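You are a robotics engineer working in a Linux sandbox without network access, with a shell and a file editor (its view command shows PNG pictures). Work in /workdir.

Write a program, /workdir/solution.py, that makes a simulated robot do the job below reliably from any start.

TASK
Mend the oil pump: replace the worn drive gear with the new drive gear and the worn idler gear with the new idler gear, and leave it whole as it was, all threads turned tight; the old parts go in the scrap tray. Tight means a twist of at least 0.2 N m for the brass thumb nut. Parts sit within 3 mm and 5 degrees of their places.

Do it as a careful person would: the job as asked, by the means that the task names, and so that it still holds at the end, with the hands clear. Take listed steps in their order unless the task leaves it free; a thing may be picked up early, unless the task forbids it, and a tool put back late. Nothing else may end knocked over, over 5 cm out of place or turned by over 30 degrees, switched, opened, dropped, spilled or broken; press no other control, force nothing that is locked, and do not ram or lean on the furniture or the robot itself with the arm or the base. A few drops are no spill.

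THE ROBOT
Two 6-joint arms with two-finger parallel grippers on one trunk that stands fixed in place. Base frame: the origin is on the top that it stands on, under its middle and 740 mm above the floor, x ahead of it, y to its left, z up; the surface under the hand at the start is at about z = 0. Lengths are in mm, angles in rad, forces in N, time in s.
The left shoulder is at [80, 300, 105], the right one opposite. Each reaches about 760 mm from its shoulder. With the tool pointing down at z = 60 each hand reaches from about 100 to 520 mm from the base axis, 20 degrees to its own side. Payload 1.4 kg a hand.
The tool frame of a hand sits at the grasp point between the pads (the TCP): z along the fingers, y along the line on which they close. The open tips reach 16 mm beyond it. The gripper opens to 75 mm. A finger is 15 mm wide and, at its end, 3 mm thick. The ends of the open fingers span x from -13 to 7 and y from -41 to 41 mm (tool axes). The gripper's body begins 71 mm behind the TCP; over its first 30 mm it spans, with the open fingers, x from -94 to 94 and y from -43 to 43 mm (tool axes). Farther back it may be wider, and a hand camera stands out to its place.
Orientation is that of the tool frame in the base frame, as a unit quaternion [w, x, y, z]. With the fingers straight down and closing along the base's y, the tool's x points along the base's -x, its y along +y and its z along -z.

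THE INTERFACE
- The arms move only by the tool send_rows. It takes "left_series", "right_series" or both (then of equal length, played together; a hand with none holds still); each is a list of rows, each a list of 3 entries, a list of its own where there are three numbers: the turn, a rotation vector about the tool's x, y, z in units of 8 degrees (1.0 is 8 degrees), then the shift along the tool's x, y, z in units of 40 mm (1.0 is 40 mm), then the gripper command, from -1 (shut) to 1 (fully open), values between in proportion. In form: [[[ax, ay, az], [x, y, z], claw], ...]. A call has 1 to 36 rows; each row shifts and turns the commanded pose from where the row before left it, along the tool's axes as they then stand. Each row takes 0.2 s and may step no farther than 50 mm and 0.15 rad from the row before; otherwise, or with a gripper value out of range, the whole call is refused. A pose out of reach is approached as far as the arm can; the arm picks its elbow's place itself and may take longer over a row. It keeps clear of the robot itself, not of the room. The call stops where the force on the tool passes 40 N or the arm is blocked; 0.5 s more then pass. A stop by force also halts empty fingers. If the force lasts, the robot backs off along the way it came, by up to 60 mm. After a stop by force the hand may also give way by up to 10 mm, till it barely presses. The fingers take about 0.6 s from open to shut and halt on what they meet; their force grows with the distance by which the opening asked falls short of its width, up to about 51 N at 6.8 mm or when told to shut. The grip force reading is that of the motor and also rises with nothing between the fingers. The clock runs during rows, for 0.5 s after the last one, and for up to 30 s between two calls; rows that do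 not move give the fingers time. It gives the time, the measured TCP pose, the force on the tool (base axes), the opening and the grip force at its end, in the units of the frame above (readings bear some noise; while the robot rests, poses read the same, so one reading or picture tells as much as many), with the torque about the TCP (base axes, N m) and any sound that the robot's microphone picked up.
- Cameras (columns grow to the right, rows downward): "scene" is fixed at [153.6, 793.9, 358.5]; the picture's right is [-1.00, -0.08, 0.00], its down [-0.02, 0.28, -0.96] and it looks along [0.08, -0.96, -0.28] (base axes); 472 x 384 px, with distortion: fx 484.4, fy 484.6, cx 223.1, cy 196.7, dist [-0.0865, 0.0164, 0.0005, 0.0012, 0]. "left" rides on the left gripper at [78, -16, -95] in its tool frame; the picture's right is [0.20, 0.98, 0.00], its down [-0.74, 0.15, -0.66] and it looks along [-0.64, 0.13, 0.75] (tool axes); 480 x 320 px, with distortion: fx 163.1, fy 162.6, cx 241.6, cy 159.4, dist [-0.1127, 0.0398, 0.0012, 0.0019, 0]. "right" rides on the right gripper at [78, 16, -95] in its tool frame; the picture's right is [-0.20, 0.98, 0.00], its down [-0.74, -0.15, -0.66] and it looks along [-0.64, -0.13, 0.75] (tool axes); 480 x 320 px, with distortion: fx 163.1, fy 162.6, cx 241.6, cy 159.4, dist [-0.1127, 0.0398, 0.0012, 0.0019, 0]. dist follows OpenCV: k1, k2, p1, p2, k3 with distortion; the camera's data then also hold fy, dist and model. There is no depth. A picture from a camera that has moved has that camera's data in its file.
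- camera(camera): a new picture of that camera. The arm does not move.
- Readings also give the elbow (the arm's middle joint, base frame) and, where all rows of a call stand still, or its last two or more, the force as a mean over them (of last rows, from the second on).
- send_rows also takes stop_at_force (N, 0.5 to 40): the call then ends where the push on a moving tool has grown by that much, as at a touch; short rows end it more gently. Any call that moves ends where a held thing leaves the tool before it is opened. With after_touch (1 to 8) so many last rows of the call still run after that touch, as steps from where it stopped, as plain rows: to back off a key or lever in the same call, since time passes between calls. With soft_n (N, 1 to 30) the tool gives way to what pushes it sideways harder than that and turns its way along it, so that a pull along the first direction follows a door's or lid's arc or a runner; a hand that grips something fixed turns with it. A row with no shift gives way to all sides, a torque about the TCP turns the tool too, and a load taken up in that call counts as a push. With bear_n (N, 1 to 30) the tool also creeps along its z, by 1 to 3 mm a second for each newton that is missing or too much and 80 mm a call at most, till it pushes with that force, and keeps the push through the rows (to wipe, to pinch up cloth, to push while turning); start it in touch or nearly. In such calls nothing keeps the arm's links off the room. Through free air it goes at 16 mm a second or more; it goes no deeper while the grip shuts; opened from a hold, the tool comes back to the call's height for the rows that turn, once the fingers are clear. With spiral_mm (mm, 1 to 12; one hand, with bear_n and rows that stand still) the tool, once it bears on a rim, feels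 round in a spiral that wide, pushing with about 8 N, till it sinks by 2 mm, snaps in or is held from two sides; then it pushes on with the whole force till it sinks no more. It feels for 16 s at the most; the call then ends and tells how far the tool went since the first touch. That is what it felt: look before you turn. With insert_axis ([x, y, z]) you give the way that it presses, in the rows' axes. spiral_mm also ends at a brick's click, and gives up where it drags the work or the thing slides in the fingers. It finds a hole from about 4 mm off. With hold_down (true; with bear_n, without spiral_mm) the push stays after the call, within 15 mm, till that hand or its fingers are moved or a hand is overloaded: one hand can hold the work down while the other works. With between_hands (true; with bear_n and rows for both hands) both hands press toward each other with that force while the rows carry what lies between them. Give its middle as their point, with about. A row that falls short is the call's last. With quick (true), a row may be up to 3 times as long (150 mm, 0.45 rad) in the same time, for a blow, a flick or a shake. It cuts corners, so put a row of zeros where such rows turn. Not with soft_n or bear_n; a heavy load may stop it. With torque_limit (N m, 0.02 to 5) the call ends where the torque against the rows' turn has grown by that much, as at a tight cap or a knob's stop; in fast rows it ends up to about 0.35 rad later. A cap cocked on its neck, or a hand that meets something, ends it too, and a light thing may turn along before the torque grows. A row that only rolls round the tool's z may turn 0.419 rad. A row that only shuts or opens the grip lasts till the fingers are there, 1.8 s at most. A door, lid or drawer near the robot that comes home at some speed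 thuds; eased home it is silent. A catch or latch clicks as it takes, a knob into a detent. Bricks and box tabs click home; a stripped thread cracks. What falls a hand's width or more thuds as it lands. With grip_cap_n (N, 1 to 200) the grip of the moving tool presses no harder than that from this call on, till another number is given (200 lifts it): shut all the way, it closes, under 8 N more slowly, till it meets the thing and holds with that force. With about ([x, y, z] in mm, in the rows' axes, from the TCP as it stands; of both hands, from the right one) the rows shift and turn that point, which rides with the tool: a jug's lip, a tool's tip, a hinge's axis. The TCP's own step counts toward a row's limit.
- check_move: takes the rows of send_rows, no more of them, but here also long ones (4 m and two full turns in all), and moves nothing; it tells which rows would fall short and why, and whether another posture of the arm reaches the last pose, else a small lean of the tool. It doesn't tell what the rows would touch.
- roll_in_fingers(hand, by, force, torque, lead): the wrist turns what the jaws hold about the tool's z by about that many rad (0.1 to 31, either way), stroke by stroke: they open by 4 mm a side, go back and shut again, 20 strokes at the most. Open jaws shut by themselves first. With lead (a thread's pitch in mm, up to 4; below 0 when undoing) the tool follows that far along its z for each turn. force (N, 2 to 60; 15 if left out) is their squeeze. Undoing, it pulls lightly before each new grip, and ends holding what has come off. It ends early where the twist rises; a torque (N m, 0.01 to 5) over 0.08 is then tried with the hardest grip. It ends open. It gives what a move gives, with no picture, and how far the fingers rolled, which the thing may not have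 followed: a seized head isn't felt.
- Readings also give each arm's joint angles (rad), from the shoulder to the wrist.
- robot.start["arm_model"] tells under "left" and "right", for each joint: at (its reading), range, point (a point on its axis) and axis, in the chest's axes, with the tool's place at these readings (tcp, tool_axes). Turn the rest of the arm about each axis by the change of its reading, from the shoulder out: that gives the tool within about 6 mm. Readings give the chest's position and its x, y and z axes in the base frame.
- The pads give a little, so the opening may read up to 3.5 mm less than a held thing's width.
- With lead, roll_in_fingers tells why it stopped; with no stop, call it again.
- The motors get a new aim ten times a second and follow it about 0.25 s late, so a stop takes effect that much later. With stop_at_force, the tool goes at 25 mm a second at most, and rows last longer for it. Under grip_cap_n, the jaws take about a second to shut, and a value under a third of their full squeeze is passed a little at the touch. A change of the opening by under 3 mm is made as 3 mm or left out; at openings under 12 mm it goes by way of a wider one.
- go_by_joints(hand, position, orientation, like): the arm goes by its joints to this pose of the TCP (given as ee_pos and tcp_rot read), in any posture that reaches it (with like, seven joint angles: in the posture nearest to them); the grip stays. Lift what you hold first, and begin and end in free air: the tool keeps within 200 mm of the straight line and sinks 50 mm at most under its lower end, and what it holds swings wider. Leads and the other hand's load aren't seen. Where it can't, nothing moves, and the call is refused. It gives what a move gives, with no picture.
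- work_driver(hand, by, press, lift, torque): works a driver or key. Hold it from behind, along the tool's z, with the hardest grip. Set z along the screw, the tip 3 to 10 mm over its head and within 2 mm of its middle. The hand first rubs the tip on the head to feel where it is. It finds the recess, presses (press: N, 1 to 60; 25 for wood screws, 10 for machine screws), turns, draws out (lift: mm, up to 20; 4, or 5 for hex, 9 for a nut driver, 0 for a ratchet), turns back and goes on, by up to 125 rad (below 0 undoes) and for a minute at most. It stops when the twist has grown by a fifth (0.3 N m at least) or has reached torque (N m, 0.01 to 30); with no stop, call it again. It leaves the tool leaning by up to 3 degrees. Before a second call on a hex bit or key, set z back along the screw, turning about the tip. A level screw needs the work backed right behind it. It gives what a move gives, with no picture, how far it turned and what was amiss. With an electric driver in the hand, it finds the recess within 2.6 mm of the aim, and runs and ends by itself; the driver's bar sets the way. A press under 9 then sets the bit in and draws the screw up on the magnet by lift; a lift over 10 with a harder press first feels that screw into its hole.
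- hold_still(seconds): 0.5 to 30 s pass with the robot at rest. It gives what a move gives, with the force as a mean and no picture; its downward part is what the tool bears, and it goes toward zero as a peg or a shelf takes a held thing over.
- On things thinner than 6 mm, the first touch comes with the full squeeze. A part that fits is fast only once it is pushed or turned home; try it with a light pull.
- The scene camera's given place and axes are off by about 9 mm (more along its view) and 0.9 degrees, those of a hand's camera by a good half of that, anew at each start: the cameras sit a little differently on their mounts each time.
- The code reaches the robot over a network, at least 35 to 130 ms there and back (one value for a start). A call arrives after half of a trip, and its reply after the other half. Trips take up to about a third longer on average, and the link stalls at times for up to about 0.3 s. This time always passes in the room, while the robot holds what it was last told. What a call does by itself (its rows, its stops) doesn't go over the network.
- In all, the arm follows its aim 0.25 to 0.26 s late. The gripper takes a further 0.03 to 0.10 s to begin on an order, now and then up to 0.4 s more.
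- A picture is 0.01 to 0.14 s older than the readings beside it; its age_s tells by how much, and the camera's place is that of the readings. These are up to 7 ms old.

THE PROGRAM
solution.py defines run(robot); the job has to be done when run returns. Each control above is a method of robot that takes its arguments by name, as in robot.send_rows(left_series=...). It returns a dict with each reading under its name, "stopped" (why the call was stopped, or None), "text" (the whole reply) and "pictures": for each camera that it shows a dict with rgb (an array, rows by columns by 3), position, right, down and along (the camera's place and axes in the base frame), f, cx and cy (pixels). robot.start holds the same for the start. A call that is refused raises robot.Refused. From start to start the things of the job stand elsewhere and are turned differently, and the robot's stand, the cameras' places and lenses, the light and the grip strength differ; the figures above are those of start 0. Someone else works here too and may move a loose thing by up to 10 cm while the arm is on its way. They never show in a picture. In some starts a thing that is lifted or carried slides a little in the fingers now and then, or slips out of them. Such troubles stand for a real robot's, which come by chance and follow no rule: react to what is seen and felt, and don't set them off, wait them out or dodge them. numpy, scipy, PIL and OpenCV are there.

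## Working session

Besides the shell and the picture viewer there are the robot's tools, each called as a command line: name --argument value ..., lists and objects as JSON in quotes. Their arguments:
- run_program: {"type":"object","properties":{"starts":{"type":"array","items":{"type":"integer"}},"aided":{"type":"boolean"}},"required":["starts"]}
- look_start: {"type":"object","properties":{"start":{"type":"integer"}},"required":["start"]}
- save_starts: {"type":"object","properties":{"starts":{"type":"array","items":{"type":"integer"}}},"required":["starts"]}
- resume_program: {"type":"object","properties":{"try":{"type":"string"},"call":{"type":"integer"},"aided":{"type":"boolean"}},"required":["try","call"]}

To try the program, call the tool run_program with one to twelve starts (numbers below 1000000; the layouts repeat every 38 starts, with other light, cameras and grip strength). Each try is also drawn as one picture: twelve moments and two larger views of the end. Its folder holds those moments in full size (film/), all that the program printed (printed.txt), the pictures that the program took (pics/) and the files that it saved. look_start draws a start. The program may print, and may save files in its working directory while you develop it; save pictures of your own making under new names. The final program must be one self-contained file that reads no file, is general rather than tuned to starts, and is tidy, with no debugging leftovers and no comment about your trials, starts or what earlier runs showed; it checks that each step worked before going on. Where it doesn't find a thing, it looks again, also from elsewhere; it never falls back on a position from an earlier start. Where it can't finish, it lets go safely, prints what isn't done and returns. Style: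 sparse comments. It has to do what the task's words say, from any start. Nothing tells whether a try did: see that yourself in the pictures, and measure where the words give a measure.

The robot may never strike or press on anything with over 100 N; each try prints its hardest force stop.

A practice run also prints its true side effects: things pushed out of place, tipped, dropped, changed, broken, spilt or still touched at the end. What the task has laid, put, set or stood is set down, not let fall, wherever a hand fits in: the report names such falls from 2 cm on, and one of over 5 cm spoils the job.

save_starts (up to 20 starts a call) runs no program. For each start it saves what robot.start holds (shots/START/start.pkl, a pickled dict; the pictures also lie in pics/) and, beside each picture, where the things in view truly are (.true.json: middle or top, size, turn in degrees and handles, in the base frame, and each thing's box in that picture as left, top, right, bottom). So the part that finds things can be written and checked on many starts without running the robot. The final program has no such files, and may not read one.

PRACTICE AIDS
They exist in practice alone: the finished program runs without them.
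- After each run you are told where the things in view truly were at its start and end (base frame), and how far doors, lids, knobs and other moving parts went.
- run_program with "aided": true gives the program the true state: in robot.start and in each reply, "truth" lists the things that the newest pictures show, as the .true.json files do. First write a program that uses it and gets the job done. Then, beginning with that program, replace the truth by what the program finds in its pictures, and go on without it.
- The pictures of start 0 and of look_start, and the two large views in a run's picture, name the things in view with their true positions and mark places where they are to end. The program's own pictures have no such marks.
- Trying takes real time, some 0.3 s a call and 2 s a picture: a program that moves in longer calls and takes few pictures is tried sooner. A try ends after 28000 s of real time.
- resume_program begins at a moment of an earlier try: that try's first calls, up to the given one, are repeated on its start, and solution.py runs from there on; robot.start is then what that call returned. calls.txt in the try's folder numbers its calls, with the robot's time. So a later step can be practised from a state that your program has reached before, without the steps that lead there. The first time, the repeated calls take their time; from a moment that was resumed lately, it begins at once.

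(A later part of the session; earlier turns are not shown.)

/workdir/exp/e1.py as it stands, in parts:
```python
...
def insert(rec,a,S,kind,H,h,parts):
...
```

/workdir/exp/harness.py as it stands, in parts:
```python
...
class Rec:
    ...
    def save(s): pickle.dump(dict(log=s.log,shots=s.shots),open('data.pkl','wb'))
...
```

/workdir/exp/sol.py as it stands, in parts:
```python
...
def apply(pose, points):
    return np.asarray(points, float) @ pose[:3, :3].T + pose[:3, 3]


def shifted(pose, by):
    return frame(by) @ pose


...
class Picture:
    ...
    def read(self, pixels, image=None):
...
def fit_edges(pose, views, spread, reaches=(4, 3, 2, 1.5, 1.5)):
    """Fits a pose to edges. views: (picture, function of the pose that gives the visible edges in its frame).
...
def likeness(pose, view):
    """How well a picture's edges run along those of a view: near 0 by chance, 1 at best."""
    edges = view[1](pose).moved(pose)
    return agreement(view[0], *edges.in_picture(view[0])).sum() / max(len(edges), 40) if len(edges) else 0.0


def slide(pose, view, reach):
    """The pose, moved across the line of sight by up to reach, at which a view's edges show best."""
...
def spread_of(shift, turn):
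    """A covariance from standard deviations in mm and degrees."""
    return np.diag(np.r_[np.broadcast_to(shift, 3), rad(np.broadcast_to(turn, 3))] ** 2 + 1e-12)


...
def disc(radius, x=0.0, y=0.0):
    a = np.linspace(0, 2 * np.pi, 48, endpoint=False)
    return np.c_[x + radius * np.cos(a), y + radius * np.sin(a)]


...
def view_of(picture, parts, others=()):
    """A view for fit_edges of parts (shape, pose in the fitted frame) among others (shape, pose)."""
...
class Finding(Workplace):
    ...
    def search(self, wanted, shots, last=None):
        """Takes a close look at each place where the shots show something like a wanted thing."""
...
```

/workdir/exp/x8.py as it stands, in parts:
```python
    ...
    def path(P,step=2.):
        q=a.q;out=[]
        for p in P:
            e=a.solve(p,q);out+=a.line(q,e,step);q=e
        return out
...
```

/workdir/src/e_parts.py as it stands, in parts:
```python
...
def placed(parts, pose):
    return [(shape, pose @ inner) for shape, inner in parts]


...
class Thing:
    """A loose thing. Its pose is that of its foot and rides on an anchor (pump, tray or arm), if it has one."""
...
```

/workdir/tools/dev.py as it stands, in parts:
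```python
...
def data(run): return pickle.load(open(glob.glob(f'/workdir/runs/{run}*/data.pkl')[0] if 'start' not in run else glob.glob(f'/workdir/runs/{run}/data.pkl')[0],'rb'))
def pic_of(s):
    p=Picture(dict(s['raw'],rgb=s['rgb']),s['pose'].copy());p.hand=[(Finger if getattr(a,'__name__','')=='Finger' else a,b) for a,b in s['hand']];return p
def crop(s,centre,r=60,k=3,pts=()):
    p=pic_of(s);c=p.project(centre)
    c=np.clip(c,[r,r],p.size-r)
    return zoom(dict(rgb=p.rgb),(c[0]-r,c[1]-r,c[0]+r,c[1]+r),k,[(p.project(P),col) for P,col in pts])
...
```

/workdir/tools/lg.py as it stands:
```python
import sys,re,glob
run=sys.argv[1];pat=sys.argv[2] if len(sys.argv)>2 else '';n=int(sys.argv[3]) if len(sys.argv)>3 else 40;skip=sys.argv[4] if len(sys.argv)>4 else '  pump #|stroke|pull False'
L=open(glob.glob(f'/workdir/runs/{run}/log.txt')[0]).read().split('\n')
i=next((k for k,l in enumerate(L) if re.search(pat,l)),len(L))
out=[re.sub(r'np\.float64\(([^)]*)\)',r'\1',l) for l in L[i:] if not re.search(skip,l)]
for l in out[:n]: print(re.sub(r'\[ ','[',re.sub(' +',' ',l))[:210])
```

```bash
cd /workdir && python3 tools/lg.py 046_start89 "STEP screw" 95
```

```text
[407 752] STEP screw a thumb nut tight
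[407 752] choose thumb nut ('right', 0.0, 0.0, 27.0, 0, 0) 0.5s
[410 759] sight #94 thumb nut 0.67 0.69 0.69 [136.3 -107.4 -14.4 0. 0. -61.8] d [-16.2 -11.8 -12. ] T[132.0, -108.0] z0.0 y-78.0 t0
[413 762] sight #95 thumb nut [136.3 -107.4 -14.4 0. 0. -61.8] d [0. 0. 0.] T[132.0, -108.0] z0.0 y-78.0 t0
[423 784] sight #96 thumb nut [136.3 -107.4 -14.4 0. 0. -61.8] d [0. 0. 0.] T[132.0, -108.0] z0.0 y-78.0 t0
[433 807] sight #97 thumb nut [136.3 -107.4 -14.4 0. 0. -61.8] d [0. 0. 0.] T[132.0, -108.0] z0.0 y-78.0 t0
[443 830] sight #98 thumb nut [136.3 -107.4 -14.4 0. 0. -61.8] d [0. 0. 0.] T[132.0, -108.0] z0.0 y-78.0 t0
[443 830] PRINT Trying to screw a thumb nut tight: cannot bring the fingers round the thumb nut
[445 834] choose thumb nut ('right', 2.75, 0.0, 27.0, 0, 0) 0.5s
[448 841] sight #99 thumb nut 0.86 0.86 0.68 [129. -105.8 -8.4 0. 0. -61.8] d [-7.3 1.7 5.9] T[131.0, -109.0] z0.0 y-79.0 t0
[451 844] sight #100 thumb nut 0.71 0.70 0.40 [127.9 -105.9 -7.8 0. 0. -61.8] d [-1.2 -0.1 0.7] T[131.0, -109.0] z0.0 y-79.0 t0
[461 861] sight #101 thumb nut [127.9 -105.9 -7.8 0. 0. -61.8] d [0. 0. 0.] T[131.0, -109.0] z0.0 y-79.0 t0
[471 877] sight #102 thumb nut [127.9 -105.9 -7.8 0. 0. -61.8] d [0. 0. 0.] T[131.0, -109.0] z0.0 y-79.0 t0
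[481 894] sight #103 thumb nut [127.9 -105.9 -7.8 0. 0. -61.8] d [0. 0. 0.] T[131.0, -109.0] z0.0 y-79.0 t0
[481 894] PRINT Trying to screw a thumb nut tight: cannot bring the fingers round the thumb nut
[483 899] choose thumb nut ('right', 1.57, 0.0, 27.0, 0, 0) 0.5s
[486 906] sight #104 thumb nut 0.88 0.88 0.33 [132.1 -104.5 -6.1 0. 0. -61.8] d [4.2 1.4 1.7] T[131.0, -109.0] z0.0 y-79.0 t0
[489 908] sight #105 thumb nut 0.88 0.87 0.44 [131.9 -105.2 -5.7 -0. 0. -61.9] d [-0.2 -0.6 0.4] T[131.0, -109.0] z0.0 y-79.0 t0
[499 921] sight #106 thumb nut 0.79 0.78 0.32 [131.7 -105.3 -5.3 -0. 0. -61.9] d [-0.2 -0.2 0.4] T[131.0, -109.0] z0.0 y-79.0 t0
[500 922] closed thumb nut 26.9 [2.1 0. 2. ]
[502 925] held #107 0.64 0.70 0.70 0.44 [2.5 -0.4 18. ] d [1.2 -0.4 -3.5 0.2 2.7 -0.1] at [133.1 -105.7 33.1 -0.2 2.8 -61.7] w 26.9 T[131.0, -109.0] z0.0 y-79.0 t0
[504 928] STOP right [159.2 -90.3 63.8 -0.7 0.8 163.2] [-0.5 -0.1 -0.2] [-0.05, -0.02, -0.02] right joints allow a turn about the tool's z of: [2.793, -1.571] | stopped in row 5 (right hand): the held thing lef
[505 928] PRINT Trying to screw a thumb nut tight: the thumb nut slipped out
[513 944] search_pump #109 thumb nut lost 0.11 T[133.0, -77.0] z0.0 y160.0 t180
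[534 984] judge #116 thumb nut [196. -100. 0.] 2 0.2s spare 0.28 [0.75 0.69 0.78 0.71 0.79 0.74 0.77 0.76 0.82] [199. -103. 4.] tilt 176 [2.55 1.93 2.55 1.93]
[534 984] FOUND [('thumb nut', array([199., -103., 4.]), 176, 'NoneType', 'T[131.0, -109.0] z0.0 y-79.0 t0')]
[534 984] choose thumb nut None 2.2s
[534 984] choose thumb nut None 2.3s
[534 984] choose thumb nut None 2.4s
[534 984] choose thumb nut None 2.2s
[534 984] choose thumb nut None 2.1s
[534 984] choose thumb nut ('right', 0.0, 0.8, 27.0, 0, 0) 4.3s
[537 1005] sight #117 thumb nut 0.66 0.63 0.47 [199.6 -101.1 15.9 3.8 0.8 23.5] d [1.5 2.2 1.8] T[131.0, -109.0] z0.0 y-79.0 t0
[540 1007] sight #118 thumb nut 0.61 0.57 0.48 [200.3 -101.7 15.4 3.7 0.8 23.7] d [0.7 -0.7 -0.5] T[131.0, -109.0] z0.0 y-79.0 t0
[546 1014] sight #119 thumb nut 0.55 0.54 0.30 [201.3 -101.2 15.6 3.7 0.7 22.1] d [1. 0.5 0.2] T[131.0, -109.0] z0.0 y-79.0 t0
[547 1015] closed thumb nut 26.5 [7.2 -0.8 6.1]
[549 1018] held #120 0.55 0.63 0.60 0.26 [-2.1 -0.2 3.7] d [0.2 -0. -0.2 0. -0.1 -0.2] at [201.4 -102.3 56.1 3.6 0.2 7.4] w 26.5 T[131.0, -109.0] z0.0 y-79.0 t0
[549 1018] put right (array([366.4, -306.5, 16.9, 9.1, -54.6, 98.5]), 105)
[551 1025] held #121 0.64 0.76 0.73 0.32 [-1.5 -0.6 3.1] d [0.6 -0.4 -0.6 -0. 7.5 0.3] at [364.9 -306.7 53.1 9. -56. 98. ] w 26.5 T[131.0, -109.0] z0.0 y-79.0 t0
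[554 1030] let go [367.4 -307.7 12.8 9.2 -54.7 99.1] [-2. 3. 9.7]
[578 1081] judge #128 thumb nut [372. -280. 0.] 2 0.2s spare 0.42 [0.93 0.54 0.92 0.53 0.91 0.55 0.93 0.92 0.92] [372. -279. 3.] tilt 3 [2.49 1.78 2.49 1.78]
[578 1081] FOUND [('thumb nut', array([372., -279., 3.]), 3, 'NoneType', 'T[131.0, -109.0] z0.0 y-79.0 t0')]
[578 1081] choose thumb nut ('right', 1.18, 0.0, 27.0, 0, 0) 0.6s
[581 1086] sight #129 thumb nut 0.84 0.85 0.50 [371.4 -281. -5.6 3.3 0.6 0.2] d [-0.5 -1.6 1. ] T[131.0, -109.0] z0.0 y-79.0 t0
[584 1088] sight #130 thumb nut 0.86 0.86 0.57 [370.8 -282. -5. 3.3 0.6 0.4] d [-0.5 -1. 0.6] T[131.0, -109.0] z0.0 y-79.0 t0
[586 1090] sight #131 thumb nut 0.90 0.90 0.56 [370.1 -282.3 -3.6 3.2 0.7 0.4] d [-0.7 -0.3 1.4] T[131.0, -109.0] z0.0 y-79.0 t0
[587 1091] closed thumb nut 26.2 [0.9 0.1 -1.3]
[589 1094] held #132 0.66 0.64 0.65 0.40 [0.1 0.5 18.1] d [-0.3 -0.2 -0. -0. 0.1 0. ] at [371.9 -281.2 30.3 3.4 0.9 0.7] w 26.2 T[131.0, -109.0] z0.0 y-79.0 t0
[591 1099] held #133 0.73 0.70 0.73 0.41 [-0.3 0.4 18.4] d [-0.4 -0.1 0.3 -0. 0.4 -0. ] at [268.9 -36.6 120.4 -0.2 0.1 87.3] w 26.2 T[133.0, -77.0] z0.0 y160.0 t180
[594 1102] held #134 0.70 0.70 0.71 0.44 [-0.4 0.4 18.7] d [-0.1 -0. 0.2 0. 0.1 -0. ] at [272.3 -34.7 106.2 -0.3 0.2 87.7] w 26.2 T[133.0, -77.0] z0.0 y160.0 t180
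[598 1107] press [-3.1 0.3 7.1 0.2 -0.4 87.3] [1.4 0.9 0.8]
[600 1115] press [0.5 -2.8 5.7 -0.4 0.4 -117.7] [-4.8 -3.8 -11.6]
[638 1204] tighten True [-0.06, 0.43, -0.32, 0.25, 0.42, 0.51, 0.06, -0.01]
[638 1204] STEP screw a thumb nut tight
[638 1204] choose thumb nut ('right', 1.96, 0.0, 27.0, 0, 0) 0.7s
[641 1212] sight #135 thumb nut 0.40 [129.3 -107. -1.5 -1. 2.4 -0. ] d [0. 0. 0.] T[131.0, -109.0] z0.0 y-79.0 t0
[641 1212] PRINT Trying to screw a thumb nut tight: the thumb nut is not where it was
[669 1290] judge #142 thumb nut [136. -72. 0.] 2 0.2s spare 0.18 [0.75 0.74 0.8 0.73 0.75 0.74 0.68 0.7 0.67] [134. -72. 6.] tilt 177 [2.42 2.06 2.42 2.06]
[669 1290] judge #142 thumb nut [136. -72. 0.] 11 2.3s spare 0.06 [0.72 0.66 0.8 0.63 0.73 0.65 0.62 0.62 0.6 ] [135. -72. 8.] tilt 166 [2.13 2.02 2.13 2.02]
[669 1290] FOUND [('thumb nut', array([134., -72., 6.]), 177, 'NoneType', 'T[133.0, -77.0] z0.0 y160.0 t180')]
[669 1290] choose thumb nut None 1.9s
[669 1290] choose thumb nut None 1.9s
[669 1290] choose thumb nut None 1.9s
[669 1290] choose thumb nut None 2.2s
[669 1290] choose thumb nut ('right', 1.96, 0.8, 27.0, 0, 0) 2.1s
[672 1308] sight #143 thumb nut 0.78 0.78 0.59 [132.9 -68.6 14.4 0.3 -3.2 10.7] d [-1.3 3. -1.9] T[133.0, -77.0] z0.0 y160.0 t180
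[675 1311] sight #144 thumb nut 0.66 0.71 0.54 [132.2 -69.1 15.1 0.3 -3.1 10.2] d [-0.7 -0.4 0.7] T[133.0, -77.0] z0.0 y160.0 t180
[681 1318] sight #145 thumb nut 0.68 0.67 0.25 [132.3 -69. 14.8 0.3 -3. 10.4] d [0.2 0.1 -0.3] T[133.0, -77.0] z0.0 y160.0 t180
[682 1320] closed thumb nut 26.9 [7. -0.7 6.3]
[684 1322] STOP right [134.3 -75.8 40.2 -15.9 37.7 113.5] [-0.7 0.9 0.1] [0.03, -0.02, 0.01] right joints allow a turn about the tool's z of: [3.316, -1.047] | stopped in row 6 (right hand): the held thing left
[685 1323] PRINT Trying to screw a thumb nut tight: the thumb nut slipped out
[708 1367] judge #152 thumb nut [136. -72. 0.] 2 0.2s spare 0.31 [0.76 0.72 0.81 0.74 0.76 0.71 0.79 0.83 0.82] [134. -71. 5.] tilt 178 [2.57 1.96 2.57 1.96]
[708 1367] FOUND [('thumb nut', array([134., -71., 5.]), 178, 'NoneType', 'T[135.0, -71.0] z0.0 y167.0 t180')]
[708 1367] choose thumb nut None 2.0s
[708 1367] choose thumb nut None 2.1s
[708 1367] choose thumb nut None 2.0s
[708 1367] choose thumb nut None 2.0s
[708 1367] choose thumb nut ('left', 4.71, 0.8, 27.0, 0, 0) 2.5s
[713 1396] sight #153 thumb nut 0.65 0.70 0.53 [134.3 -73.1 15.8 -0.1 2. -173.4] d [0.3 -2.2 0.6] T[135.0, -71.0] z0.0 y167.0 t180
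[716 1398] sight #154 thumb nut 0.61 0.63 0.41 [134.3 -71.9 16.1 -0.2 1.9 -170.7] d [0.1 1.2 0.4] T[135.0, -71.0] z0.0 y167.0 t180
[718 1400] sight #155 thumb nut 0.70 0.62 0.46 [133.9 -72.5 15.7 -0.2 1.9 -169.2] d [-0.4 -0.6 -0.4] T[135.0, -71.0] z0.0 y167.0 t180
[719 1401] closed thumb nut 26.9 [5.5 -2. 7.6]
[721 1404] held #156 0.39 0.72 0.75 0.29 [-5. -0. 6.3] d [-0.3 -0. 0.2 0. 0.2 -0.1] at [136. -72.8 58.8 -0.2 2. -167.6] w 26.9 T[136.0, -70.0] z43.0 y168.0 t180
[721 1404] put left (array([211.2, 66.9, 14.9, -41.1, -39.6, -46.2]), 95)
[723 1411] held #157 0.65 0.69 0.66 0.26 [-5. -0.1 6.3] d [-0. -0. -0. 0. -0.5 -0.5] at [212.3 67.1 50.3 -40.6 -40. -45.6] w 26.9 T[212.0, 59.0] z36.0 y-48.0 t98
[725 1415] let go [214.5 65. 18.7 -40.9 -39.8 -44.6] [-0.5 3. 10.1]
[749 1464] judge #164 thumb nut [236. 72. 0.] 2 0.2s spare 0.41 [0.91 0.55 0.91 0.61 0.91 0.57 0.91 0.91 0.91] [234. 70. 6.] tilt 1 [2.47 1.9 2.47 1.9 ]
[749 1464] FOUND [('thumb nut', array([234., 70., 6.]), 1, 'NoneType', 'T[236.0, 69.0] z0.0 y-36.0 t0')]
[749 1464] choose thumb nut ('right', 1.18, 0.0, 27.0, 0, 0) 0.6s
[753 1478] sight #165 thumb nut 0.89 0.89 0.49 [235.3 72.8 -0.8 0.8 -0.7 -0.1] d [1.3 3.1 3. ] T[236.0, 69.0] z0.0 y-36.0 t0
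[756 1481] sight #166 thumb nut 0.85 0.85 0.48 [233.9 73.3 -0.6 0.8 -0.7 -0.3] d [-1.4 0.5 0.2] T[236.0, 69.0] z0.0 y-36.0 t0
[758 1483] sight #167 thumb nut 0.87 0.87 0.49 [233.1 72.8 1. 0.8 -0.7 -0.3] d [-0.8 -0.6 1.6] T[236.0, 69.0] z0.0 y-36.0 t0
[759 1485] closed thumb nut 26.9 [0.5 0.7 -1.9]
[761 1487] held #168 0.65 0.63 0.63 0.49 [-1.2 -0. 17.5] d [-0.6 -0.2 -0.2 -0. 0.1 -0. ] at [236.6 72.8 33.6 0.9 -0.5 -0.5] w 26.9 T[238.0, 70.0] z32.0 y-36.0 t1
[763 1492] held #169 0.67 0.66 0.68 0.44 [-1.4 -0. 17.7] d [-0.2 -0. 0.2 0. 0.2 -0. ] at [272.2 -155.7 118.3 -0.4 -0.6 69. ] w 26.9 T[272.0, -159.0] z119.0 y33.0 t2
```

```bash
cd /workdir && python3 tools/lg.py 046_start80 "STEP put the cover" 60 "  pump #|stroke|pull False|choose.*None" | cut -c1-170
```

```text
[380 687] STEP put the cover on
[380 687] choose cover ('right', 0.0, 0.0, 54.0, 0, 0) 0.3s
[383 692] sight #90 cover 0.64 [413.2 -329.3 -2.5 -0.5 0.2 -17.7] d [-0.1 0.2 0. ] T[411.0, -338.0] z0.0 y-109.0 t0
[386 695] sight #91 cover 0.65 [412.5 -328.8 -2.8 -0.5 0.2 -17.7] d [-0.8 0.5 -0.3] T[411.0, -338.0] z0.0 y-109.0 t0
[388 697] sight #92 cover 0.64 [412.4 -328.9 -2.2 -0.3 0.3 -17.7] d [-0.1 -0.1 0.7] T[411.0, -338.0] z0.0 y-109.0 t0
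[389 699] closed cover 53.5 [-0.6 -0.4 -0.5]
[391 702] STOP right [413.7 -330.4 55.7 1.4 -0.3 -99.5] [-1. -0.6 -0.3] [0.02, 0.01, 0.01] right joints allow a turn about the tool's z of: [3.491, -0.698] | stopped in r
[392 703] PRINT Trying to put the cover on: the cover slipped out
[415 752] judge #99 cover [432. -312. 0.] 1 1.8s spare 0.35 [0.71 0.67 0.62] [427. -334. 7.] tilt 1 [0. 0. 0. 0.]
[415 752] FOUND [('cover', array([427., -334., 7.]), 1, 'NoneType', 'T[424.0, -342.0] z0.0 y-110.0 t0')]
[415 752] choose cover ('right', 0.0, 0.0, 54.0, 0, 0) 0.2s
[418 762] sight #100 cover 0.68 [426.2 -334.3 -3.1 -0.4 0.9 160.7] d [-0.5 0.2 0.2] T[424.0, -342.0] z0.0 y-110.0 t0
[421 765] sight #101 cover 0.70 [425.8 -334.2 -3.2 -0.3 1. 160.7] d [-0.4 0.1 -0.1] T[424.0, -342.0] z0.0 y-110.0 t0
[423 767] sight #102 cover 0.67 [425.8 -333.9 -3. -0.1 1.1 160.7] d [0. 0.2 0.2] T[424.0, -342.0] z0.0 y-110.0 t0
[424 769] closed cover 53.5 [0.6 -0.8 -0. ]
[426 771] held #103 0.67 [-0.4 -0. 18.5] d [0. 0. 0. 0.1 -0.2 -0. ] at [426.8 -334.9 32.5 0.3 1.1 160.6] w 53.5 T[424.0, -343.0] z35.0 y-110.0 t0
[429 783] held #104 0.67 [-0. -0.1 18.5] d [0.4 -0.1 0. 0.1 0.6 0.1] at [322.7 -141.3 124.7 -0.5 0.4 0.2] w 53.5 T[322.0, -149.0] z124.0 y89.0 t1
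[432 785] held #105 0.67 [0. -0.1 18.3] d [0. -0. -0.2 0.1 0.1 -0. ] at [321.1 -139.6 114.3 -0.3 -0.5 1.1] w 53.5 T[321.0, -147.0] z114.0 y91.0 t1
[438 794] press [0.5 -0.4 20.5 -0.3 -0.2 -0. ] [0.7 1.2 0.4]
[439 796] press [0.2 0.7 16.2 -1.6 -1.4 -0. ] [0.1 0.6 18.9]
[442 800] held #106 0.67 [0. -0.1 18.3] d [0. 0. -0. 0.1 -0.1 -0. ] at [321.8 -141.3 114.2 -0.8 -0.7 0.7] w 53.5 T[322.0, -149.0] z113.0 y90.0 t1
[444 803] press [0.3 0.6 21.7 -0.3 -0.3 -0.2] [0.3 -0.7 -0.6]
[445 806] press [0.8 0.3 16.4 -1.4 -1.1 0.1] [0.3 2.6 18.6]
[448 809] held #107 0.68 [-0. -0.1 18.3] d [-0. 0. 0. 0. -0.1 -0. ] at [321.4 -141.3 113.8 -0.5 -0.6 0.5] w 53.5 T[321.0, -149.0] z113.0 y90.0 t1
[454 818] press [0.7 -0.1 20. -0.2 -0.2 -0.1] [1.8 1.7 0.3]
[455 821] press [0.5 0.5 15.9 -1.5 -1.3 -0.1] [-0.6 1.2 19. ]
[458 824] held #108 0.67 [-0. -0.1 18.3] d [-0. -0. -0. 0. -0.1 0. ] at [321.4 -141.5 113.5 -0.5 -0.5 0.7] w 53.5 T[321.0, -149.0] z113.0 y90.0 t1
[464 833] press [0.9 0.1 22.6 -0.1 -0.2 -0.2] [-0.6 0.2 0.2]
[465 835] press [0.2 1.5 16.4 -1.4 -0.8 0.2] [0.3 2.2 19.5]
[468 838] held #109 0.66 [0. -0.1 18.2] d [0. -0. -0.1 -0.1 -0. 0. ] at [319.8 -141.2 114. -0.2 -0.7 0.5] w 53.5 T[319.0, -149.0] z113.0 y90.0 t1
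[474 847] press [0.9 -0.4 21.3 -0.2 -0.1 -0.1] [-1.5 0.1 -0.8]
[475 849] press [0.5 0.7 16.5 -0.8 -0.9 0.1] [0. 2.3 18.5]
[478 852] held #110 0.68 [-0. -0.1 18.2] d [-0. 0. -0. -0. -0.1 0. ] at [320.8 -141.9 114.1 -0.4 -0.5 0.4] w 53.5 T[320.0, -150.0] z113.0 y90.0 t1
[480 856] press [0.1 0.3 21.5 -0.1 -0.2 -0.2] [-0.3 0.5 -0.3]
[481 859] press [0.5 0.4 16.4 -1. -1. -0.1] [0.8 2.1 18.5]
[482 860] PRINT Trying to put the cover on: the cover does not go on
[482 860] put right (array([108. , -96. , 0. , 0. , 0. , -38.9]), 0)
[484 864] held #111 0.64 [-0.3 -0.1 18.7] d [-0.3 -0. 0.4 -0. -0.4 -0.1] at [108.3 -95.7 37.4 -0.3 -0.7 -39.2] w 53.5 T[110.0, -102.0] z35.0 y50.0 t1
[486 868] let go [108.7 -94.6 1.5 -0.2 -0.4 -38.7] [-0.1 -1.2 12.6]
[490 872] sight #112 cover 0.65 [108.8 -94.5 1.9 -0.1 -0.6 -38.4] d [0.7 0.4 -0.3] T[110.0, -102.0] z0.0 y51.0 t0
[517 956] judge #119 cover [96. -112. 0.] 1 1.5s spare 0.37 [0.66 0.71 0.71] [110. -95. 10.] tilt 1 [0. 0. 0. 0.]
[517 956] FOUND [('cover', array([110., -95., 10.]), 1, 'NoneType', 'T[110.0, -102.0] z0.0 y51.0 t0')]
[517 956] choose cover ('right', 3.14, 0.0, 54.0, 0, 0) 0.1s
[520 963] sight #120 cover 0.64 [109. -94.2 1.4 0.2 -0.9 141.4] d [-0.9 0.8 1.7] T[110.0, -102.0] z0.0 y51.0 t0
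[523 966] sight #121 cover 0.65 [108.1 -94.1 1.5 0.1 -1. 141.7] d [-0.8 0.1 0.1] T[110.0, -102.0] z0.0 y51.0 t0
[525 968] sight #122 cover 0.66 [107.8 -94.1 1.7 0.1 -0.9 141.6] d [-0.3 -0. 0.2] T[110.0, -102.0] z0.0 y51.0 t0
[526 970] closed cover 53.5 [0.3 0.2 0.2]
[528 972] held #123 0.65 [-0.7 -0.1 18.8] d [0.1 -0.1 0.1 -0.1 0.2 0. ] at [108.9 -93.2 37.4 0.1 -1. 141.5] w 53.5 T[111.0, -100.0] z35.0 y51.0 t0
[530 979] held #124 0.31 0.69 0.52 0.70 [-0.2 -0.2 24.7] d [0.5 -0. 5.9 0.2 -0.6 0.2] at [319.1 -146.8 118.7 0.6 1.4 0.7] w 53.2 T[318.0, -155.0] z117.0 y-90.0 t2
[533 982] held #125 0.70 [-0.4 -0.3 24.4] d [-0.2 -0.1 -0.2 0.1 -0.7 0. ] at [320. -143.7 113.7 0.2 1.1 0.7] w 53.2 T[319.0, -151.0] z113.0 y-90.0 t1
[537 988] press [-0.4 1.1 19.2 0.2 0.3 0.1] [0.2 -0.2 0.3]
[538 991] press [0.6 -0.1 -0.4 0.3 0.1 -0.4] [1.1 -0.3 10.2]
[539 992] let go [320.9 -142.3 69.3 0.3 0.1 0.5] [0.8 1.5 -0.8]
[543 996] inspect 0.68 484 [0.6 -0.1 0.8 0.1 0.3 -0.1]
[543 996] STEP screw a thumb nut tight
[543 996] choose thumb nut ('right', 1.18, 0.0, 27.0, 0, 0) 0.5s
[547 1007] sight #127 thumb nut 0.96 0.96 0.56 [205.5 -139.2 -3.6 -0.1 -0.2 -57.9] d [0.4 0.1 0. ] T[204.0, -148.0] z0.0 y-56.0 t0
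[550 1010] sight #128 thumb nut 0.93 0.93 0.59 [205. -139.4 -3.4 -0.2 -0.2 -57.9] d [-0.5 -0.2 0.1] T[204.0, -148.0] z0.0 y-56.0 t0
[552 1012] sight #129 thumb nut 0.95 0.95 0.60 [204.3 -140.2 -0.9 -0.2 -0.3 -57.9] d [-0.7 -0.8 2.5] T[204.0, -148.0] z0.0 y-56.0 t0
[553 1014] closed thumb nut 26.5 [0.7 -0.4 -0.8]
```

```bash
cd /workdir && cat > /tmp/c1.py <<'EOF'
import sys;sys.path.insert(0,'/workdir/tools')
from dev import *
d=data('046_start80');S=d['shots']
ims=[]
for i in (90,92,97,98,99,100,102,104):
    s=S[i];pose=[t[2] for t in s['things'] if t[1]=='cover'][0]
    if i in(97,98,99): pose=[t[2] for t in S[101]['things'] if t[1]=='cover'][0]
    ims.append(crop(s,apply(pose,[0,0,15]),50,3))
from PIL import Image
Image.fromarray(np.vstack([np.hstack(ims[:4]),np.hstack(ims[4:])])).save('view/a.png')
EOF
python3 /tmp/c1.py
```

```text
(no output)
```

View /workdir/view/a.png

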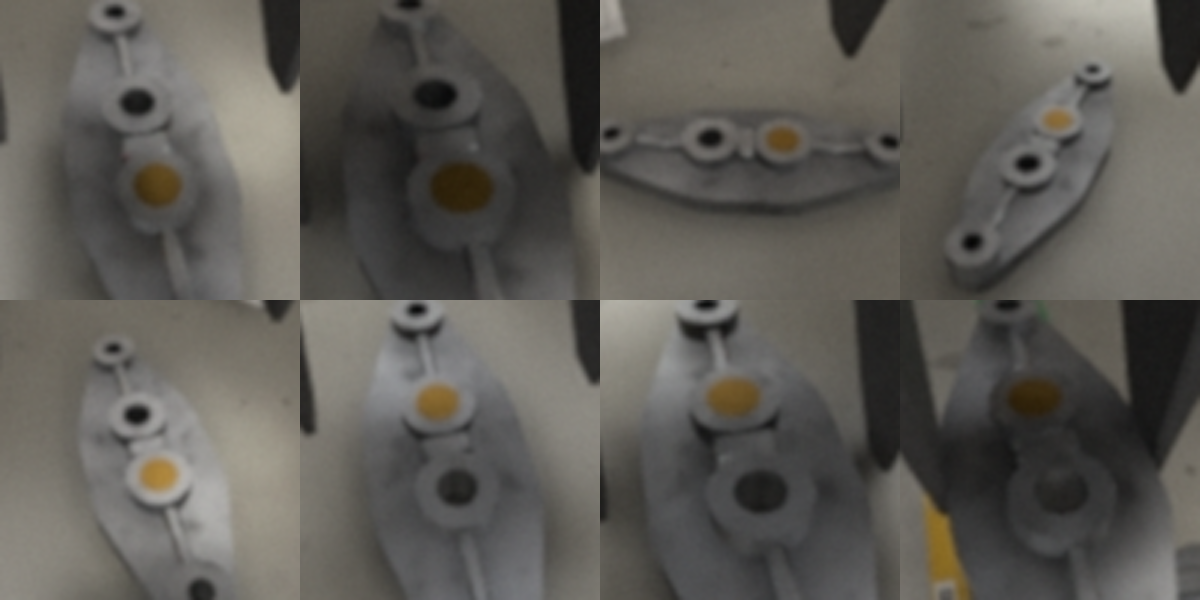

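```bash
cd /workdir && python3 tools/lg.py 046_start79 "STEP scrap the worn idler" 34 "  pump #|stroke|pull False|choose.*None" | cut -c1-170; echo; python3 tools/lg.py 046_start82 "STEP put the cover" 14 "  pump #|stroke|pull False|choose.*None" | cut -c1-170
```

```text
[248 543] STEP scrap the worn idler gear
[248 543] choose worn idler gear ('right', 1.57, 0.0, 11.0, 0, 0) 1.4s
[257 558] closed worn idler gear 11.1 [-0.5 0.4 0.7]
[259 561] held #59 0.16 0.27 0.13 0.24 [-2.8 -0.3 53.5] d [-1.1 -0.2 0.1 -0.1 -0.1 -0.2] at [222.3 -67.7 76.2 0.1 -0.1 -1.3] w 11.1 T[221.0, -63.0] z76.0 y-72.0 t0
[261 564] STOP right [298.9 -137. 118.2 -0.2 -0.1 10.6] [0. -0.2 -1. ] [-0.05, 0.0, 0.04] right joints allow a turn about the tool's z of: [2.443, -1.745] | stopped in ro
[262 565] PRINT Trying to scrap the worn idler gear: the worn idler gear slipped out
[270 577] search_pump #61 worn idler gear lost 0.14 T[327.0, -118.0] z-5.0 y-67.0 t90
[291 622] judge #68 worn idler gear [320. -128. 0.] 1 0.4s spare -0.11 [0.09 0.07 0.15] [329. -128. 16.] tilt 178 [-0.34 -0.62 -0.17 -0.27]
[291 622] judge #68 worn idler gear [320. -128. 0.] 12 11.6s spare 0.14 [0.4 0.31 0.64] [321. -123. 14.] tilt 90 [-0.04 -0.42 0.38 -0.14]
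[291 622] FOUND [('worn idler gear', array([321., -123., 14.]), 90, 'NoneType', 'T[327.0, -118.0] z-5.0 y-67.0 t90')]
[291 622] choose worn idler gear ('right', 3.14, 0.0, 37.0, 0, 0) 2.0s
[294 641] sight #69 worn idler gear 0.41 [302.7 -132.8 14.6 53.2 21.4 41. ] d [2.2 -1.5 0.5] T[327.0, -118.0] z-5.0 y-67.0 t90
[297 644] sight #70 worn idler gear 0.42 [302.7 -132.1 14.4 53.2 21.3 40.3] d [-0.1 0.7 -0.2] T[327.0, -118.0] z-5.0 y-67.0 t90
[307 659] sight #71 worn idler gear 0.46 [302.2 -132. 14.2 53.1 21.6 40.4] d [-0.4 0.1 -0.1] T[327.0, -118.0] z-5.0 y-67.0 t90
[317 674] sight #72 worn idler gear 0.45 [302.1 -131.8 14. 53.1 21.6 40.9] d [-0.2 0.2 -0.2] T[327.0, -118.0] z-5.0 y-67.0 t90
[327 688] sight #73 worn idler gear 0.49 [302. -131.6 13.8 53.1 21.5 40.2] d [-0.1 0.2 -0.2] T[327.0, -118.0] z-5.0 y-67.0 t90
[327 688] PRINT Trying to scrap the worn idler gear: cannot bring the fingers round the worn idler gear
[329 694] choose worn idler gear ('right', 3.14, -0.6, 37.0, 0, 4) 2.3s
[332 700] sight #74 worn idler gear 0.42 [306.2 -131.5 15.8 53.2 21.4 40.8] d [4.2 0. 1.9] T[327.0, -118.0] z-5.0 y-67.0 t90
[335 703] sight #75 worn idler gear 0.50 [305.2 -131.3 15.8 53.1 21.5 41. ] d [-1. 0.2 0.1] T[327.0, -118.0] z-5.0 y-67.0 t90
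[345 719] sight #76 worn idler gear 0.53 [303.5 -130.7 15.5 53.6 20.2 39.1] d [-1.7 0.6 -0.3] T[326.0, -118.0] z-5.0 y-69.0 t90
[355 732] sight #77 worn idler gear 0.54 [302.7 -129.9 16. 55. 16. 34.9] d [-0.9 0.8 0.5] T[325.0, -119.0] z-5.0 y-73.0 t90
[357 734] sight #78 worn idler gear 0.52 [302. -129.7 16.3 55.3 15.1 33.7] d [-0.6 0.2 0.2] T[325.0, -119.0] z-5.0 y-73.0 t90
[358 735] closed worn idler gear 36.7 [2. -0.5 2.7]
[360 738] held #79 0.07 0.45 0.09 0.11 [19.6 -0. -2.6] d [0.5 -0.6 0. 0.2 -0.2 -0.8] at [298.4 -133. 56.7 55.1 15.7 33.5] w 36.7 T[321.0, -122.0] z35.0 y-74.0 t91
[362 743] sight #80 scrap tray 0.94 [350. -303.7 -4.8 0.5 0.1 -73.7] d [0. 4.7 4.9] T[356.0, -298.0] z0.0 y-72.0 t0
[362 743] put right (array([358.9, -341.6, 17.2, 43.9, 36.9, 57.4]), 90)
[364 745] held #81 0.09 0.47 0.09 0.10 [20.2 -0.2 -3.2] d [0.6 -0.2 -0.5 0.1 -0.2 -0.3] at [354.9 -342.4 50.4 43.8 36.9 57.8] w 36.7 T[378.0, -321.0] z30.0 y-48.0 t90
[366 749] let go [361.3 -340.4 17.4 43.7 37. 57.3] [-2.7 -0.5 9.1]
[369 754] STEP fit the new drive gear
[369 754] choose new drive gear ('left', 5.89, 0.2, 11.0, 0, 0) 1.3s
[373 766] sight #82 new drive gear 0.57 [310.1 320.2 -1.9 -0.2 -0.4 15.5] d [0.6 1.2 -1.7] T[296.0, 327.0] z0.0 y125.0 t0
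[376 769] sight #83 new drive gear 0.62 [310.2 319.7 -1.9 -0.4 -0.3 15.4] d [0. -0.6 -0. ] T[296.0, 327.0] z0.0 y125.0 t0
[380 774] sight #84 new drive gear 0.56 [310.8 319.3 -2. -0.3 0. 15.9] d [0.6 -0.4 -0. ] T[297.0, 327.0] z0.0 y125.0 t1

[370 718] STEP put the cover on
[370 718] choose cover ('right', 0.0, 0.0, 54.0, 0, 0) 0.2s
[373 726] sight #89 cover 0.11 [332.2 -323.6 -2.3 -0.7 0.2 -69.2] d [0. 0. 0.] T[347.0, -327.0] z0.0 y-174.0 t0
[373 726] PRINT Trying to put the cover on: the cover is not where it was
[396 775] judge #96 cover [316. -336. 0.] 1 1.7s spare 0.32 [0.56 0.68 0.69] [335. -330. 8.] tilt 1 [0. 0. 0. 0.]
[396 775] FOUND [('cover', array([335., -330., 8.]), 1, 'NoneType', 'T[347.0, -327.0] z0.0 y-174.0 t0')]
[396 775] choose cover ('right', 0.0, 0.4, 54.0, 0, 0) 0.1s
[399 783] sight #97 cover 0.51 [337.3 -330.2 -0.3 -0. 0.5 -84.5] d [1.9 0.3 1.6] T[347.0, -327.0] z0.0 y-174.0 t0
[402 785] sight #98 cover 0.54 [337.1 -330.2 -0.8 -0.2 0.5 -84.6] d [-0.2 -0. -0.5] T[347.0, -327.0] z0.0 y-174.0 t0
[404 788] sight #99 cover 0.59 [336.7 -330. -0.4 -0.3 0.6 -84.6] d [-0.4 0.3 0.3] T[347.0, -327.0] z0.0 y-174.0 t0
[405 789] closed cover 53.5 [0.2 -0.1 0.9]
[407 792] held #100 0.60 [3.7 -0.1 18.6] d [0.1 -0.1 0.1 -0.1 -0.1 0. ] at [336.1 -330. 35.7 -0.1 0.5 -84.6] w 53.5 T[345.0, -327.0] z36.0 y-174.0 t0
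[409 797] held #101 0.19 0.66 0.34 0.34 [5.4 -0. 22.5] d [1.8 0.1 3.9 -0.1 -1. 0. ] at [310.3 -152.2 120.6 0.7 -0.6 -0.8] w 53.1 T[318.0, -151.0] z120.0 y-90.0 t1
[412 800] held #102 0.64 [5.4 -0.1 22.6] d [-0.1 -0. 0.1 -0. -0. 0.1] at [313.8 -152.2 114. -0.2 -0.1 -1.2] w 53.1 T[322.0, -151.0] z115.0 y-90.0 t0
```

```bash
cd /workdir && grep -n "thumb nut" runs/046_start79/log.txt | grep -v choose | sed -E 's/ +/ /g' | cut -c1-170 | head -40
```

```text
8:[88 217] STEP unscrew a thumb nut
14:[97 229] closed thumb nut 26.3 [0.3 0.6 0.1]
34:[146 340] sight #36 thumb nut 0.96 0.96 0.68 [ 172.7 107.4 -4.4 -0.2 0.5 -102.6] d [ 0.5 0.4 -0.8] T[166.0, 113.0] z0.0 y-64.0 t0
35:[146 340] STEP unscrew a thumb nut
41:[156 357] closed thumb nut 26.7 [ 0. 0.1 -0.5]
61:[206 470] sight #42 thumb nut 0.94 0.94 0.56 [ 335.7 -155. -5.6 -0.1 -0.2 -151. ] d [ 0.2 -0.1 -1.4] T[337.0, -148.0] z0.0 y-117.0 t0
177:[462 902] STEP screw a thumb nut tight
183:[466 917] sight #105 thumb nut 0.95 0.95 0.57 [ 173.7 108.4 -5.5 -0.2 0.5 -102.7] d [ 1. 1. -1.1] T[166.0, 113.0] z0.0 y-64.0 t0
184:[469 920] sight #106 thumb nut 0.94 0.94 0.62 [ 173.1 109.5 -4.5 -0.2 0.5 -102.6] d [-0.6 1.2 1. ] T[166.0, 113.0] z0.0 y-64.0 t0
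185:[473 925] sight #107 thumb nut 0.94 0.94 0.54 [ 172.8 109.6 -3.1 -0.2 0.5 -102.5] d [-0.3 0.1 1.4] T[166.0, 113.0] z0.0 y-64.0 t0
186:[474 927] closed thumb nut 26.4 [-0. -0. -0.9]
209:[524 1044] STEP screw a thumb nut tight
213:[528 1058] sight #111 thumb nut 0.84 0.85 0.57 [ 347.4 -152.5 -0.5 -0.1 -0.2 -151. ] d [11.7 2.5 5.1] T[351.0, -143.0] z-8.0 y-113.0 t47
214:[531 1060] sight #112 thumb nut 0.80 0.80 0.53 [ 345.6 -150.7 -1.2 -0.2 -0.2 -150.9] d [-1.8 1.8 -0.6] T[351.0, -143.0] z-8.0 y-113.0 t47
215:[535 1065] sight #113 thumb nut 0.81 0.82 0.52 [ 345.2 -150.8 -1. -0.2 -0.2 -150.8] d [-0.5 -0. 0.2] T[351.0, -143.0] z-8.0 y-113.0 t47
216:[536 1067] closed thumb nut 27.6 [1. 0.2 1.1]
241:[587 1176] PRINT Trying to screw a thumb nut tight: the nut does not take the thread
245:[595 1192] sight #121 thumb nut 0.90 0.89 0.50 [105.6 -54.6 2.6 -0.2 -0.4 -93.5] d [ 1.5 10.1 0.6] T[107.0, -51.0] z0.0 y-61.0 t0
246:[616 1236] judge #128 thumb nut [108. -52. 0.] 2 0.2s spare 0.42 [0.89 0.52 0.93 0.59 0.92 0.62 0.9 0.93 0.92] [108. -53. 5.] tilt 3 [2.47 1.9 2.47 1.9 ]
247:[616 1236] FOUND [('thumb nut', array([108., -53., 5.]), 3, 'NoneType', 'T[107.0, -51.0] z0.0 y-61.0 t0')]
252:[619 1245] sight #129 thumb nut 0.93 0.93 0.61 [106.6 -50.5 -2.5 -0.5 2.5 0. ] d [-1.5 2.8 2.5] T[107.0, -51.0] z0.0 y-61.0 t0
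253:[622 1248] sight #130 thumb nut 0.92 0.92 0.52 [106. -51.8 -1.4 -0.5 2.5 -0.1] d [-0.6 -1.3 1. ] T[107.0, -51.0] z0.0 y-61.0 t0
254:[624 1250] sight #131 thumb nut 0.87 0.88 0.57 [105.9 -52. -0.4 -0.5 2.5 -0.1] d [-0.1 -0.2 1. ] T[107.0, -51.0] z0.0 y-61.0 t0
255:[625 1251] closed thumb nut 26.3 [-0.6 0.2 -0.4]
```

```bash
cd /workdir && cat tools/ed.py && cat > /tmp/e1.py <<'EOF'
import sys;sys.path.insert(0,'/workdir/tools')
from dev import *
import re
def fit_new(pose, view, doubt):
    tipped, turn = abs(pose[2, 2]) < 0.997, min(1.5 * doubt, 5)
    spread = spread_of([doubt, doubt, min(doubt, 3)], [0.5 + 1.5 * tipped, 0.5 + 1.5 * tipped, turn])
    spread[3:, 3:] += tipped * np.outer(pose[:3, 2], pose[:3, 2]) * rad(turn) ** 2
    if doubt > 3:
        moved = slide(pose, view, 2.5 * doubt)
        ray, rise = moved[:3, 3] - view[0].eye, moved[2, 3] - pose[2, 3]
        pose = shifted(moved, ray / ray[2] * (rise.clip(-3, 3) - rise))
    return fit_edges(pose, [view], spread, (3, 2.5, 2, 1.5, 1.5))
rows=[]
for run in sorted(glob.glob('runs/04[56]_*')):
    d=data(run[5:]);S=d['shots'];L=open(run+'/log.txt').read().split('\n');prev=''
    for l in L:
        m=re.search(r'sight #(\d+) ([a-z ]+?) [\d\[-]',l)
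        if m and 'choose' in prev:
            i,name=int(m[1]),m[2];s=S[i]
            at=np.array([float(x) for x in re.search(r'\[([^\]]*)\] d',l[l.index('#'):])[1].split()][:3])
            c=[t for t in s['things'] if t[0]==name];t=min(c,key=lambda t:norm(t[2][:3,3]-at))
            o=list(POLE)+placed(PUMP,s['pump'])+[x for u in s['things'] if u is not t and not u[3] for x in placed(KINDS[u[1]].parts,u[2])]
            th=Thing(name,t[1],None);v=view_of(pic_of(s),th.parts,o);r=[]
            for f in (fit_resting,fit_new):
                r.append(max(((likeness(p,v),p) for p in (f(t[2]@ph,v,8).pose for ph in th.phases)),key=by_score))
            rows.append((r[0][0],r[1][0],norm(r[0][1][:3,3]-r[1][1][:3,3])))
            if rows[-1][2]>1.5: print(run[5:],i,name,t[2][:3,3].round(0),'old %.2f'%r[0][0],r[0][1][:3,3].round(0),'new %.2f'%r[1][0],r[1][1][:3,3].round(0),l[l.index(' T['):] if ' T[' in l else '')
        if 'pump #' not in l and 'strokes' not in l: prev=l
print(len(rows),np.mean(rows,0))
EOF
python3 /tmp/e1.py
```

```text
def sub(p,a,b,n=1):
    p='/workdir/'+p;s=open(p).read();assert s.count(a)>=1,(p,a);open(p,'w').write(s.replace(a,b) if n==0 else s.replace(a,b,n))
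def between(p,a,b,new):
    p='/workdir/'+p;s=open(p).read();i=s.index(a);j=s.index(b,i) if b else len(s);open(p,'w').write(s[:i]+new+s[j:])
045_start76 94 new drive gear [198. 322.  11.] old 0.52 [190. 324.  28.] new 0.18 [119. 422.  16.]  T[220.0, 295.0] z0.0 y48.0 t90
045_start84 90 thumb nut [156. -15.   2.] old -0.01 [153.  -0.  12.] new 0.02 [152.   5.   5.]  T[92.0, 17.0] z0.0 y-27.0 t0
046_start79 111 thumb nut [ 336. -155.   -6.] old 0.84 [ 347. -152.   -1.] new 0.85 [ 349. -152.   -3.]  T[351.0, -143.0] z-8.0 y-113.0 t47
046_start82 73 new drive gear [206. 126.  -4.] old 0.40 [209. 128.   4.] new 0.40 [210. 129.   2.]  T[214.0, 126.0] z0.0 y-66.0 t0
046_start87 69 new idler gear [421.  67.  -1.] old 0.53 [428.  67.   6.] new 0.53 [429.  67.   5.]  T[420.0, 66.0] z0.0 y-89.0 t0
046_start89 135 thumb nut [ 129. -107.   -1.] old 0.40 [138. -87.  12.] new 0.26 [137. -82.   1.]  T[131.0, -109.0] z0.0 y-79.0 t0
118 [0.64 0.64 1.31]
```

```bash
cd /workdir && cat > /tmp/e2.py <<'EOF'
import sys;sys.path.insert(0,'/workdir/tools')
from dev import *
from PIL import Image
d=data('046_start89');S=d['shots'];ims=[]
for i in (94,99):
    s=S[i];print([(t[0],t[2][:3,3].round(0),t[3]) for t in s['things'] if t[1]=='nut'],s['pose'][:3,3])
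    p=pic_of(s);pts=[(apply(t[2],np.c_[disc(13.5),np.full(48,16)]),(0,255,0)) for t in s['things'] if t[1]=='nut']
    ims.append(crop(s,[135,-100,10],80,3,pts))
Image.fromarray(np.hstack(ims)).save('view/a.png')
EOF
python3 /tmp/e2.py; grep -n "thumb nut" runs/046_start89/log.txt | grep -v choose | sed -E 's/ +/ /g' | cut -c1-170 | head -14;  python3 tools/lg.py 045_start76 "sight #94" 8 | cut -c1-170
```

```text
[('thumb nut', array([152., -96.,  -2.]), False), ('thumb nut', array([ 129., -107.,   -1.]), False)] [ 83.96 -87.39 150.28]
[('thumb nut', array([ 136., -107.,  -14.]), False), ('thumb nut', array([ 129., -107.,   -1.]), False)] [ 197.03 -142.64  138.45]
10:[87 216] STEP unscrew a thumb nut
16:[97 234] closed thumb nut 26.9 [ 0.1 -0.8 -1.1]
36:[145 337] sight #36 thumb nut 0.87 0.87 0.53 [152.5 -95.7 -2.4 0. 0. -61.8] d [ 0.7 -0.1 -0.3] T[153.0, -98.0] z0.0 y-91.0 t0
37:[145 337] STEP unscrew a thumb nut
43:[154 348] closed thumb nut 26.5 [ 0.1 -0.5 -0.6]
62:[197 444] PRINT Trying to unscrew a thumb nut: the thumb nut slipped out
65:[205 457] search_pump #42 thumb nut lost 0.21 T[135.0, -84.0] z-7.0 y-147.0 t73
66:[226 494] judge #49 thumb nut [ 128. -104. 0.] 2 0.5s spare 0.37 [0.87 0.51 0.89 0.53 0.86 0.52 0.86 0.89 0.87] [ 129. -107. 9.] tilt 3 [2.36 1.71 2.36 1.71]
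67:[226 494] FOUND [('thumb nut', array([ 129., -107., 9.]), 3, 'NoneType', 'T[132.0, -108.0] z0.0 y-78.0 t0')]
166:[407 752] STEP screw a thumb nut tight
171:[410 759] sight #94 thumb nut 0.67 0.69 0.69 [ 136.3 -107.4 -14.4 0. 0. -61.8] d [-16.2 -11.8 -12. ] T[132.0, -108.0] z0.0 y-78.0 t0
172:[413 762] sight #95 thumb nut [ 136.3 -107.4 -14.4 0. 0. -61.8] d [0. 0. 0.] T[132.0, -108.0] z0.0 y-78.0 t0
173:[423 784] sight #96 thumb nut [ 136.3 -107.4 -14.4 0. 0. -61.8] d [0. 0. 0.] T[132.0, -108.0] z0.0 y-78.0 t0
174:[433 807] sight #97 thumb nut [ 136.3 -107.4 -14.4 0. 0. -61.8] d [0. 0. 0.] T[132.0, -108.0] z0.0 y-78.0 t0
[601 1442] sight #94 new drive gear 0.52 [190.5 324.5 28.2 42.1 -38.9 -23.5] d [-7.4 2.3 16.8] T[220.0, 295.0] z0.0 y48.0 t90
[604 1444] sight #95 new drive gear 0.58 [187.5 325.3 28.7 42.7 -38.2 -22.8] d [-3. 0.8 0.4] T[220.0, 295.0] z0.0 y48.0 t90
[606 1446] sight #96 new drive gear 0.53 [188.2 325.7 28.7 42.3 -38.7 -23.5] d [0.7 0.4 -0. ] T[220.0, 296.0] z0.0 y48.0 t90
[607 1447] closed new drive gear 11.2 [-1.4 -1.3 -0.9]
[608 1450] let go [186.1 319. 60.4 42.3 -38.7 -25. ] [0.6 1.8 -2.3]
[611 1454] PRINT Trying to fit the new drive gear: the new drive gear is stuck
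[613 1457] choose new drive gear ('right', 3.14, 0.7, 11.0, 0.35, 0) 4.9s
[616 1470] sight #97 new drive gear 0.01 -0.04 -0.01 [186.1 318.7 59.3 42.2 -38.7 -25.2] d [0. 0. 0.] T[370.0, 383.0] z-4.0 y-148.0 t90
```

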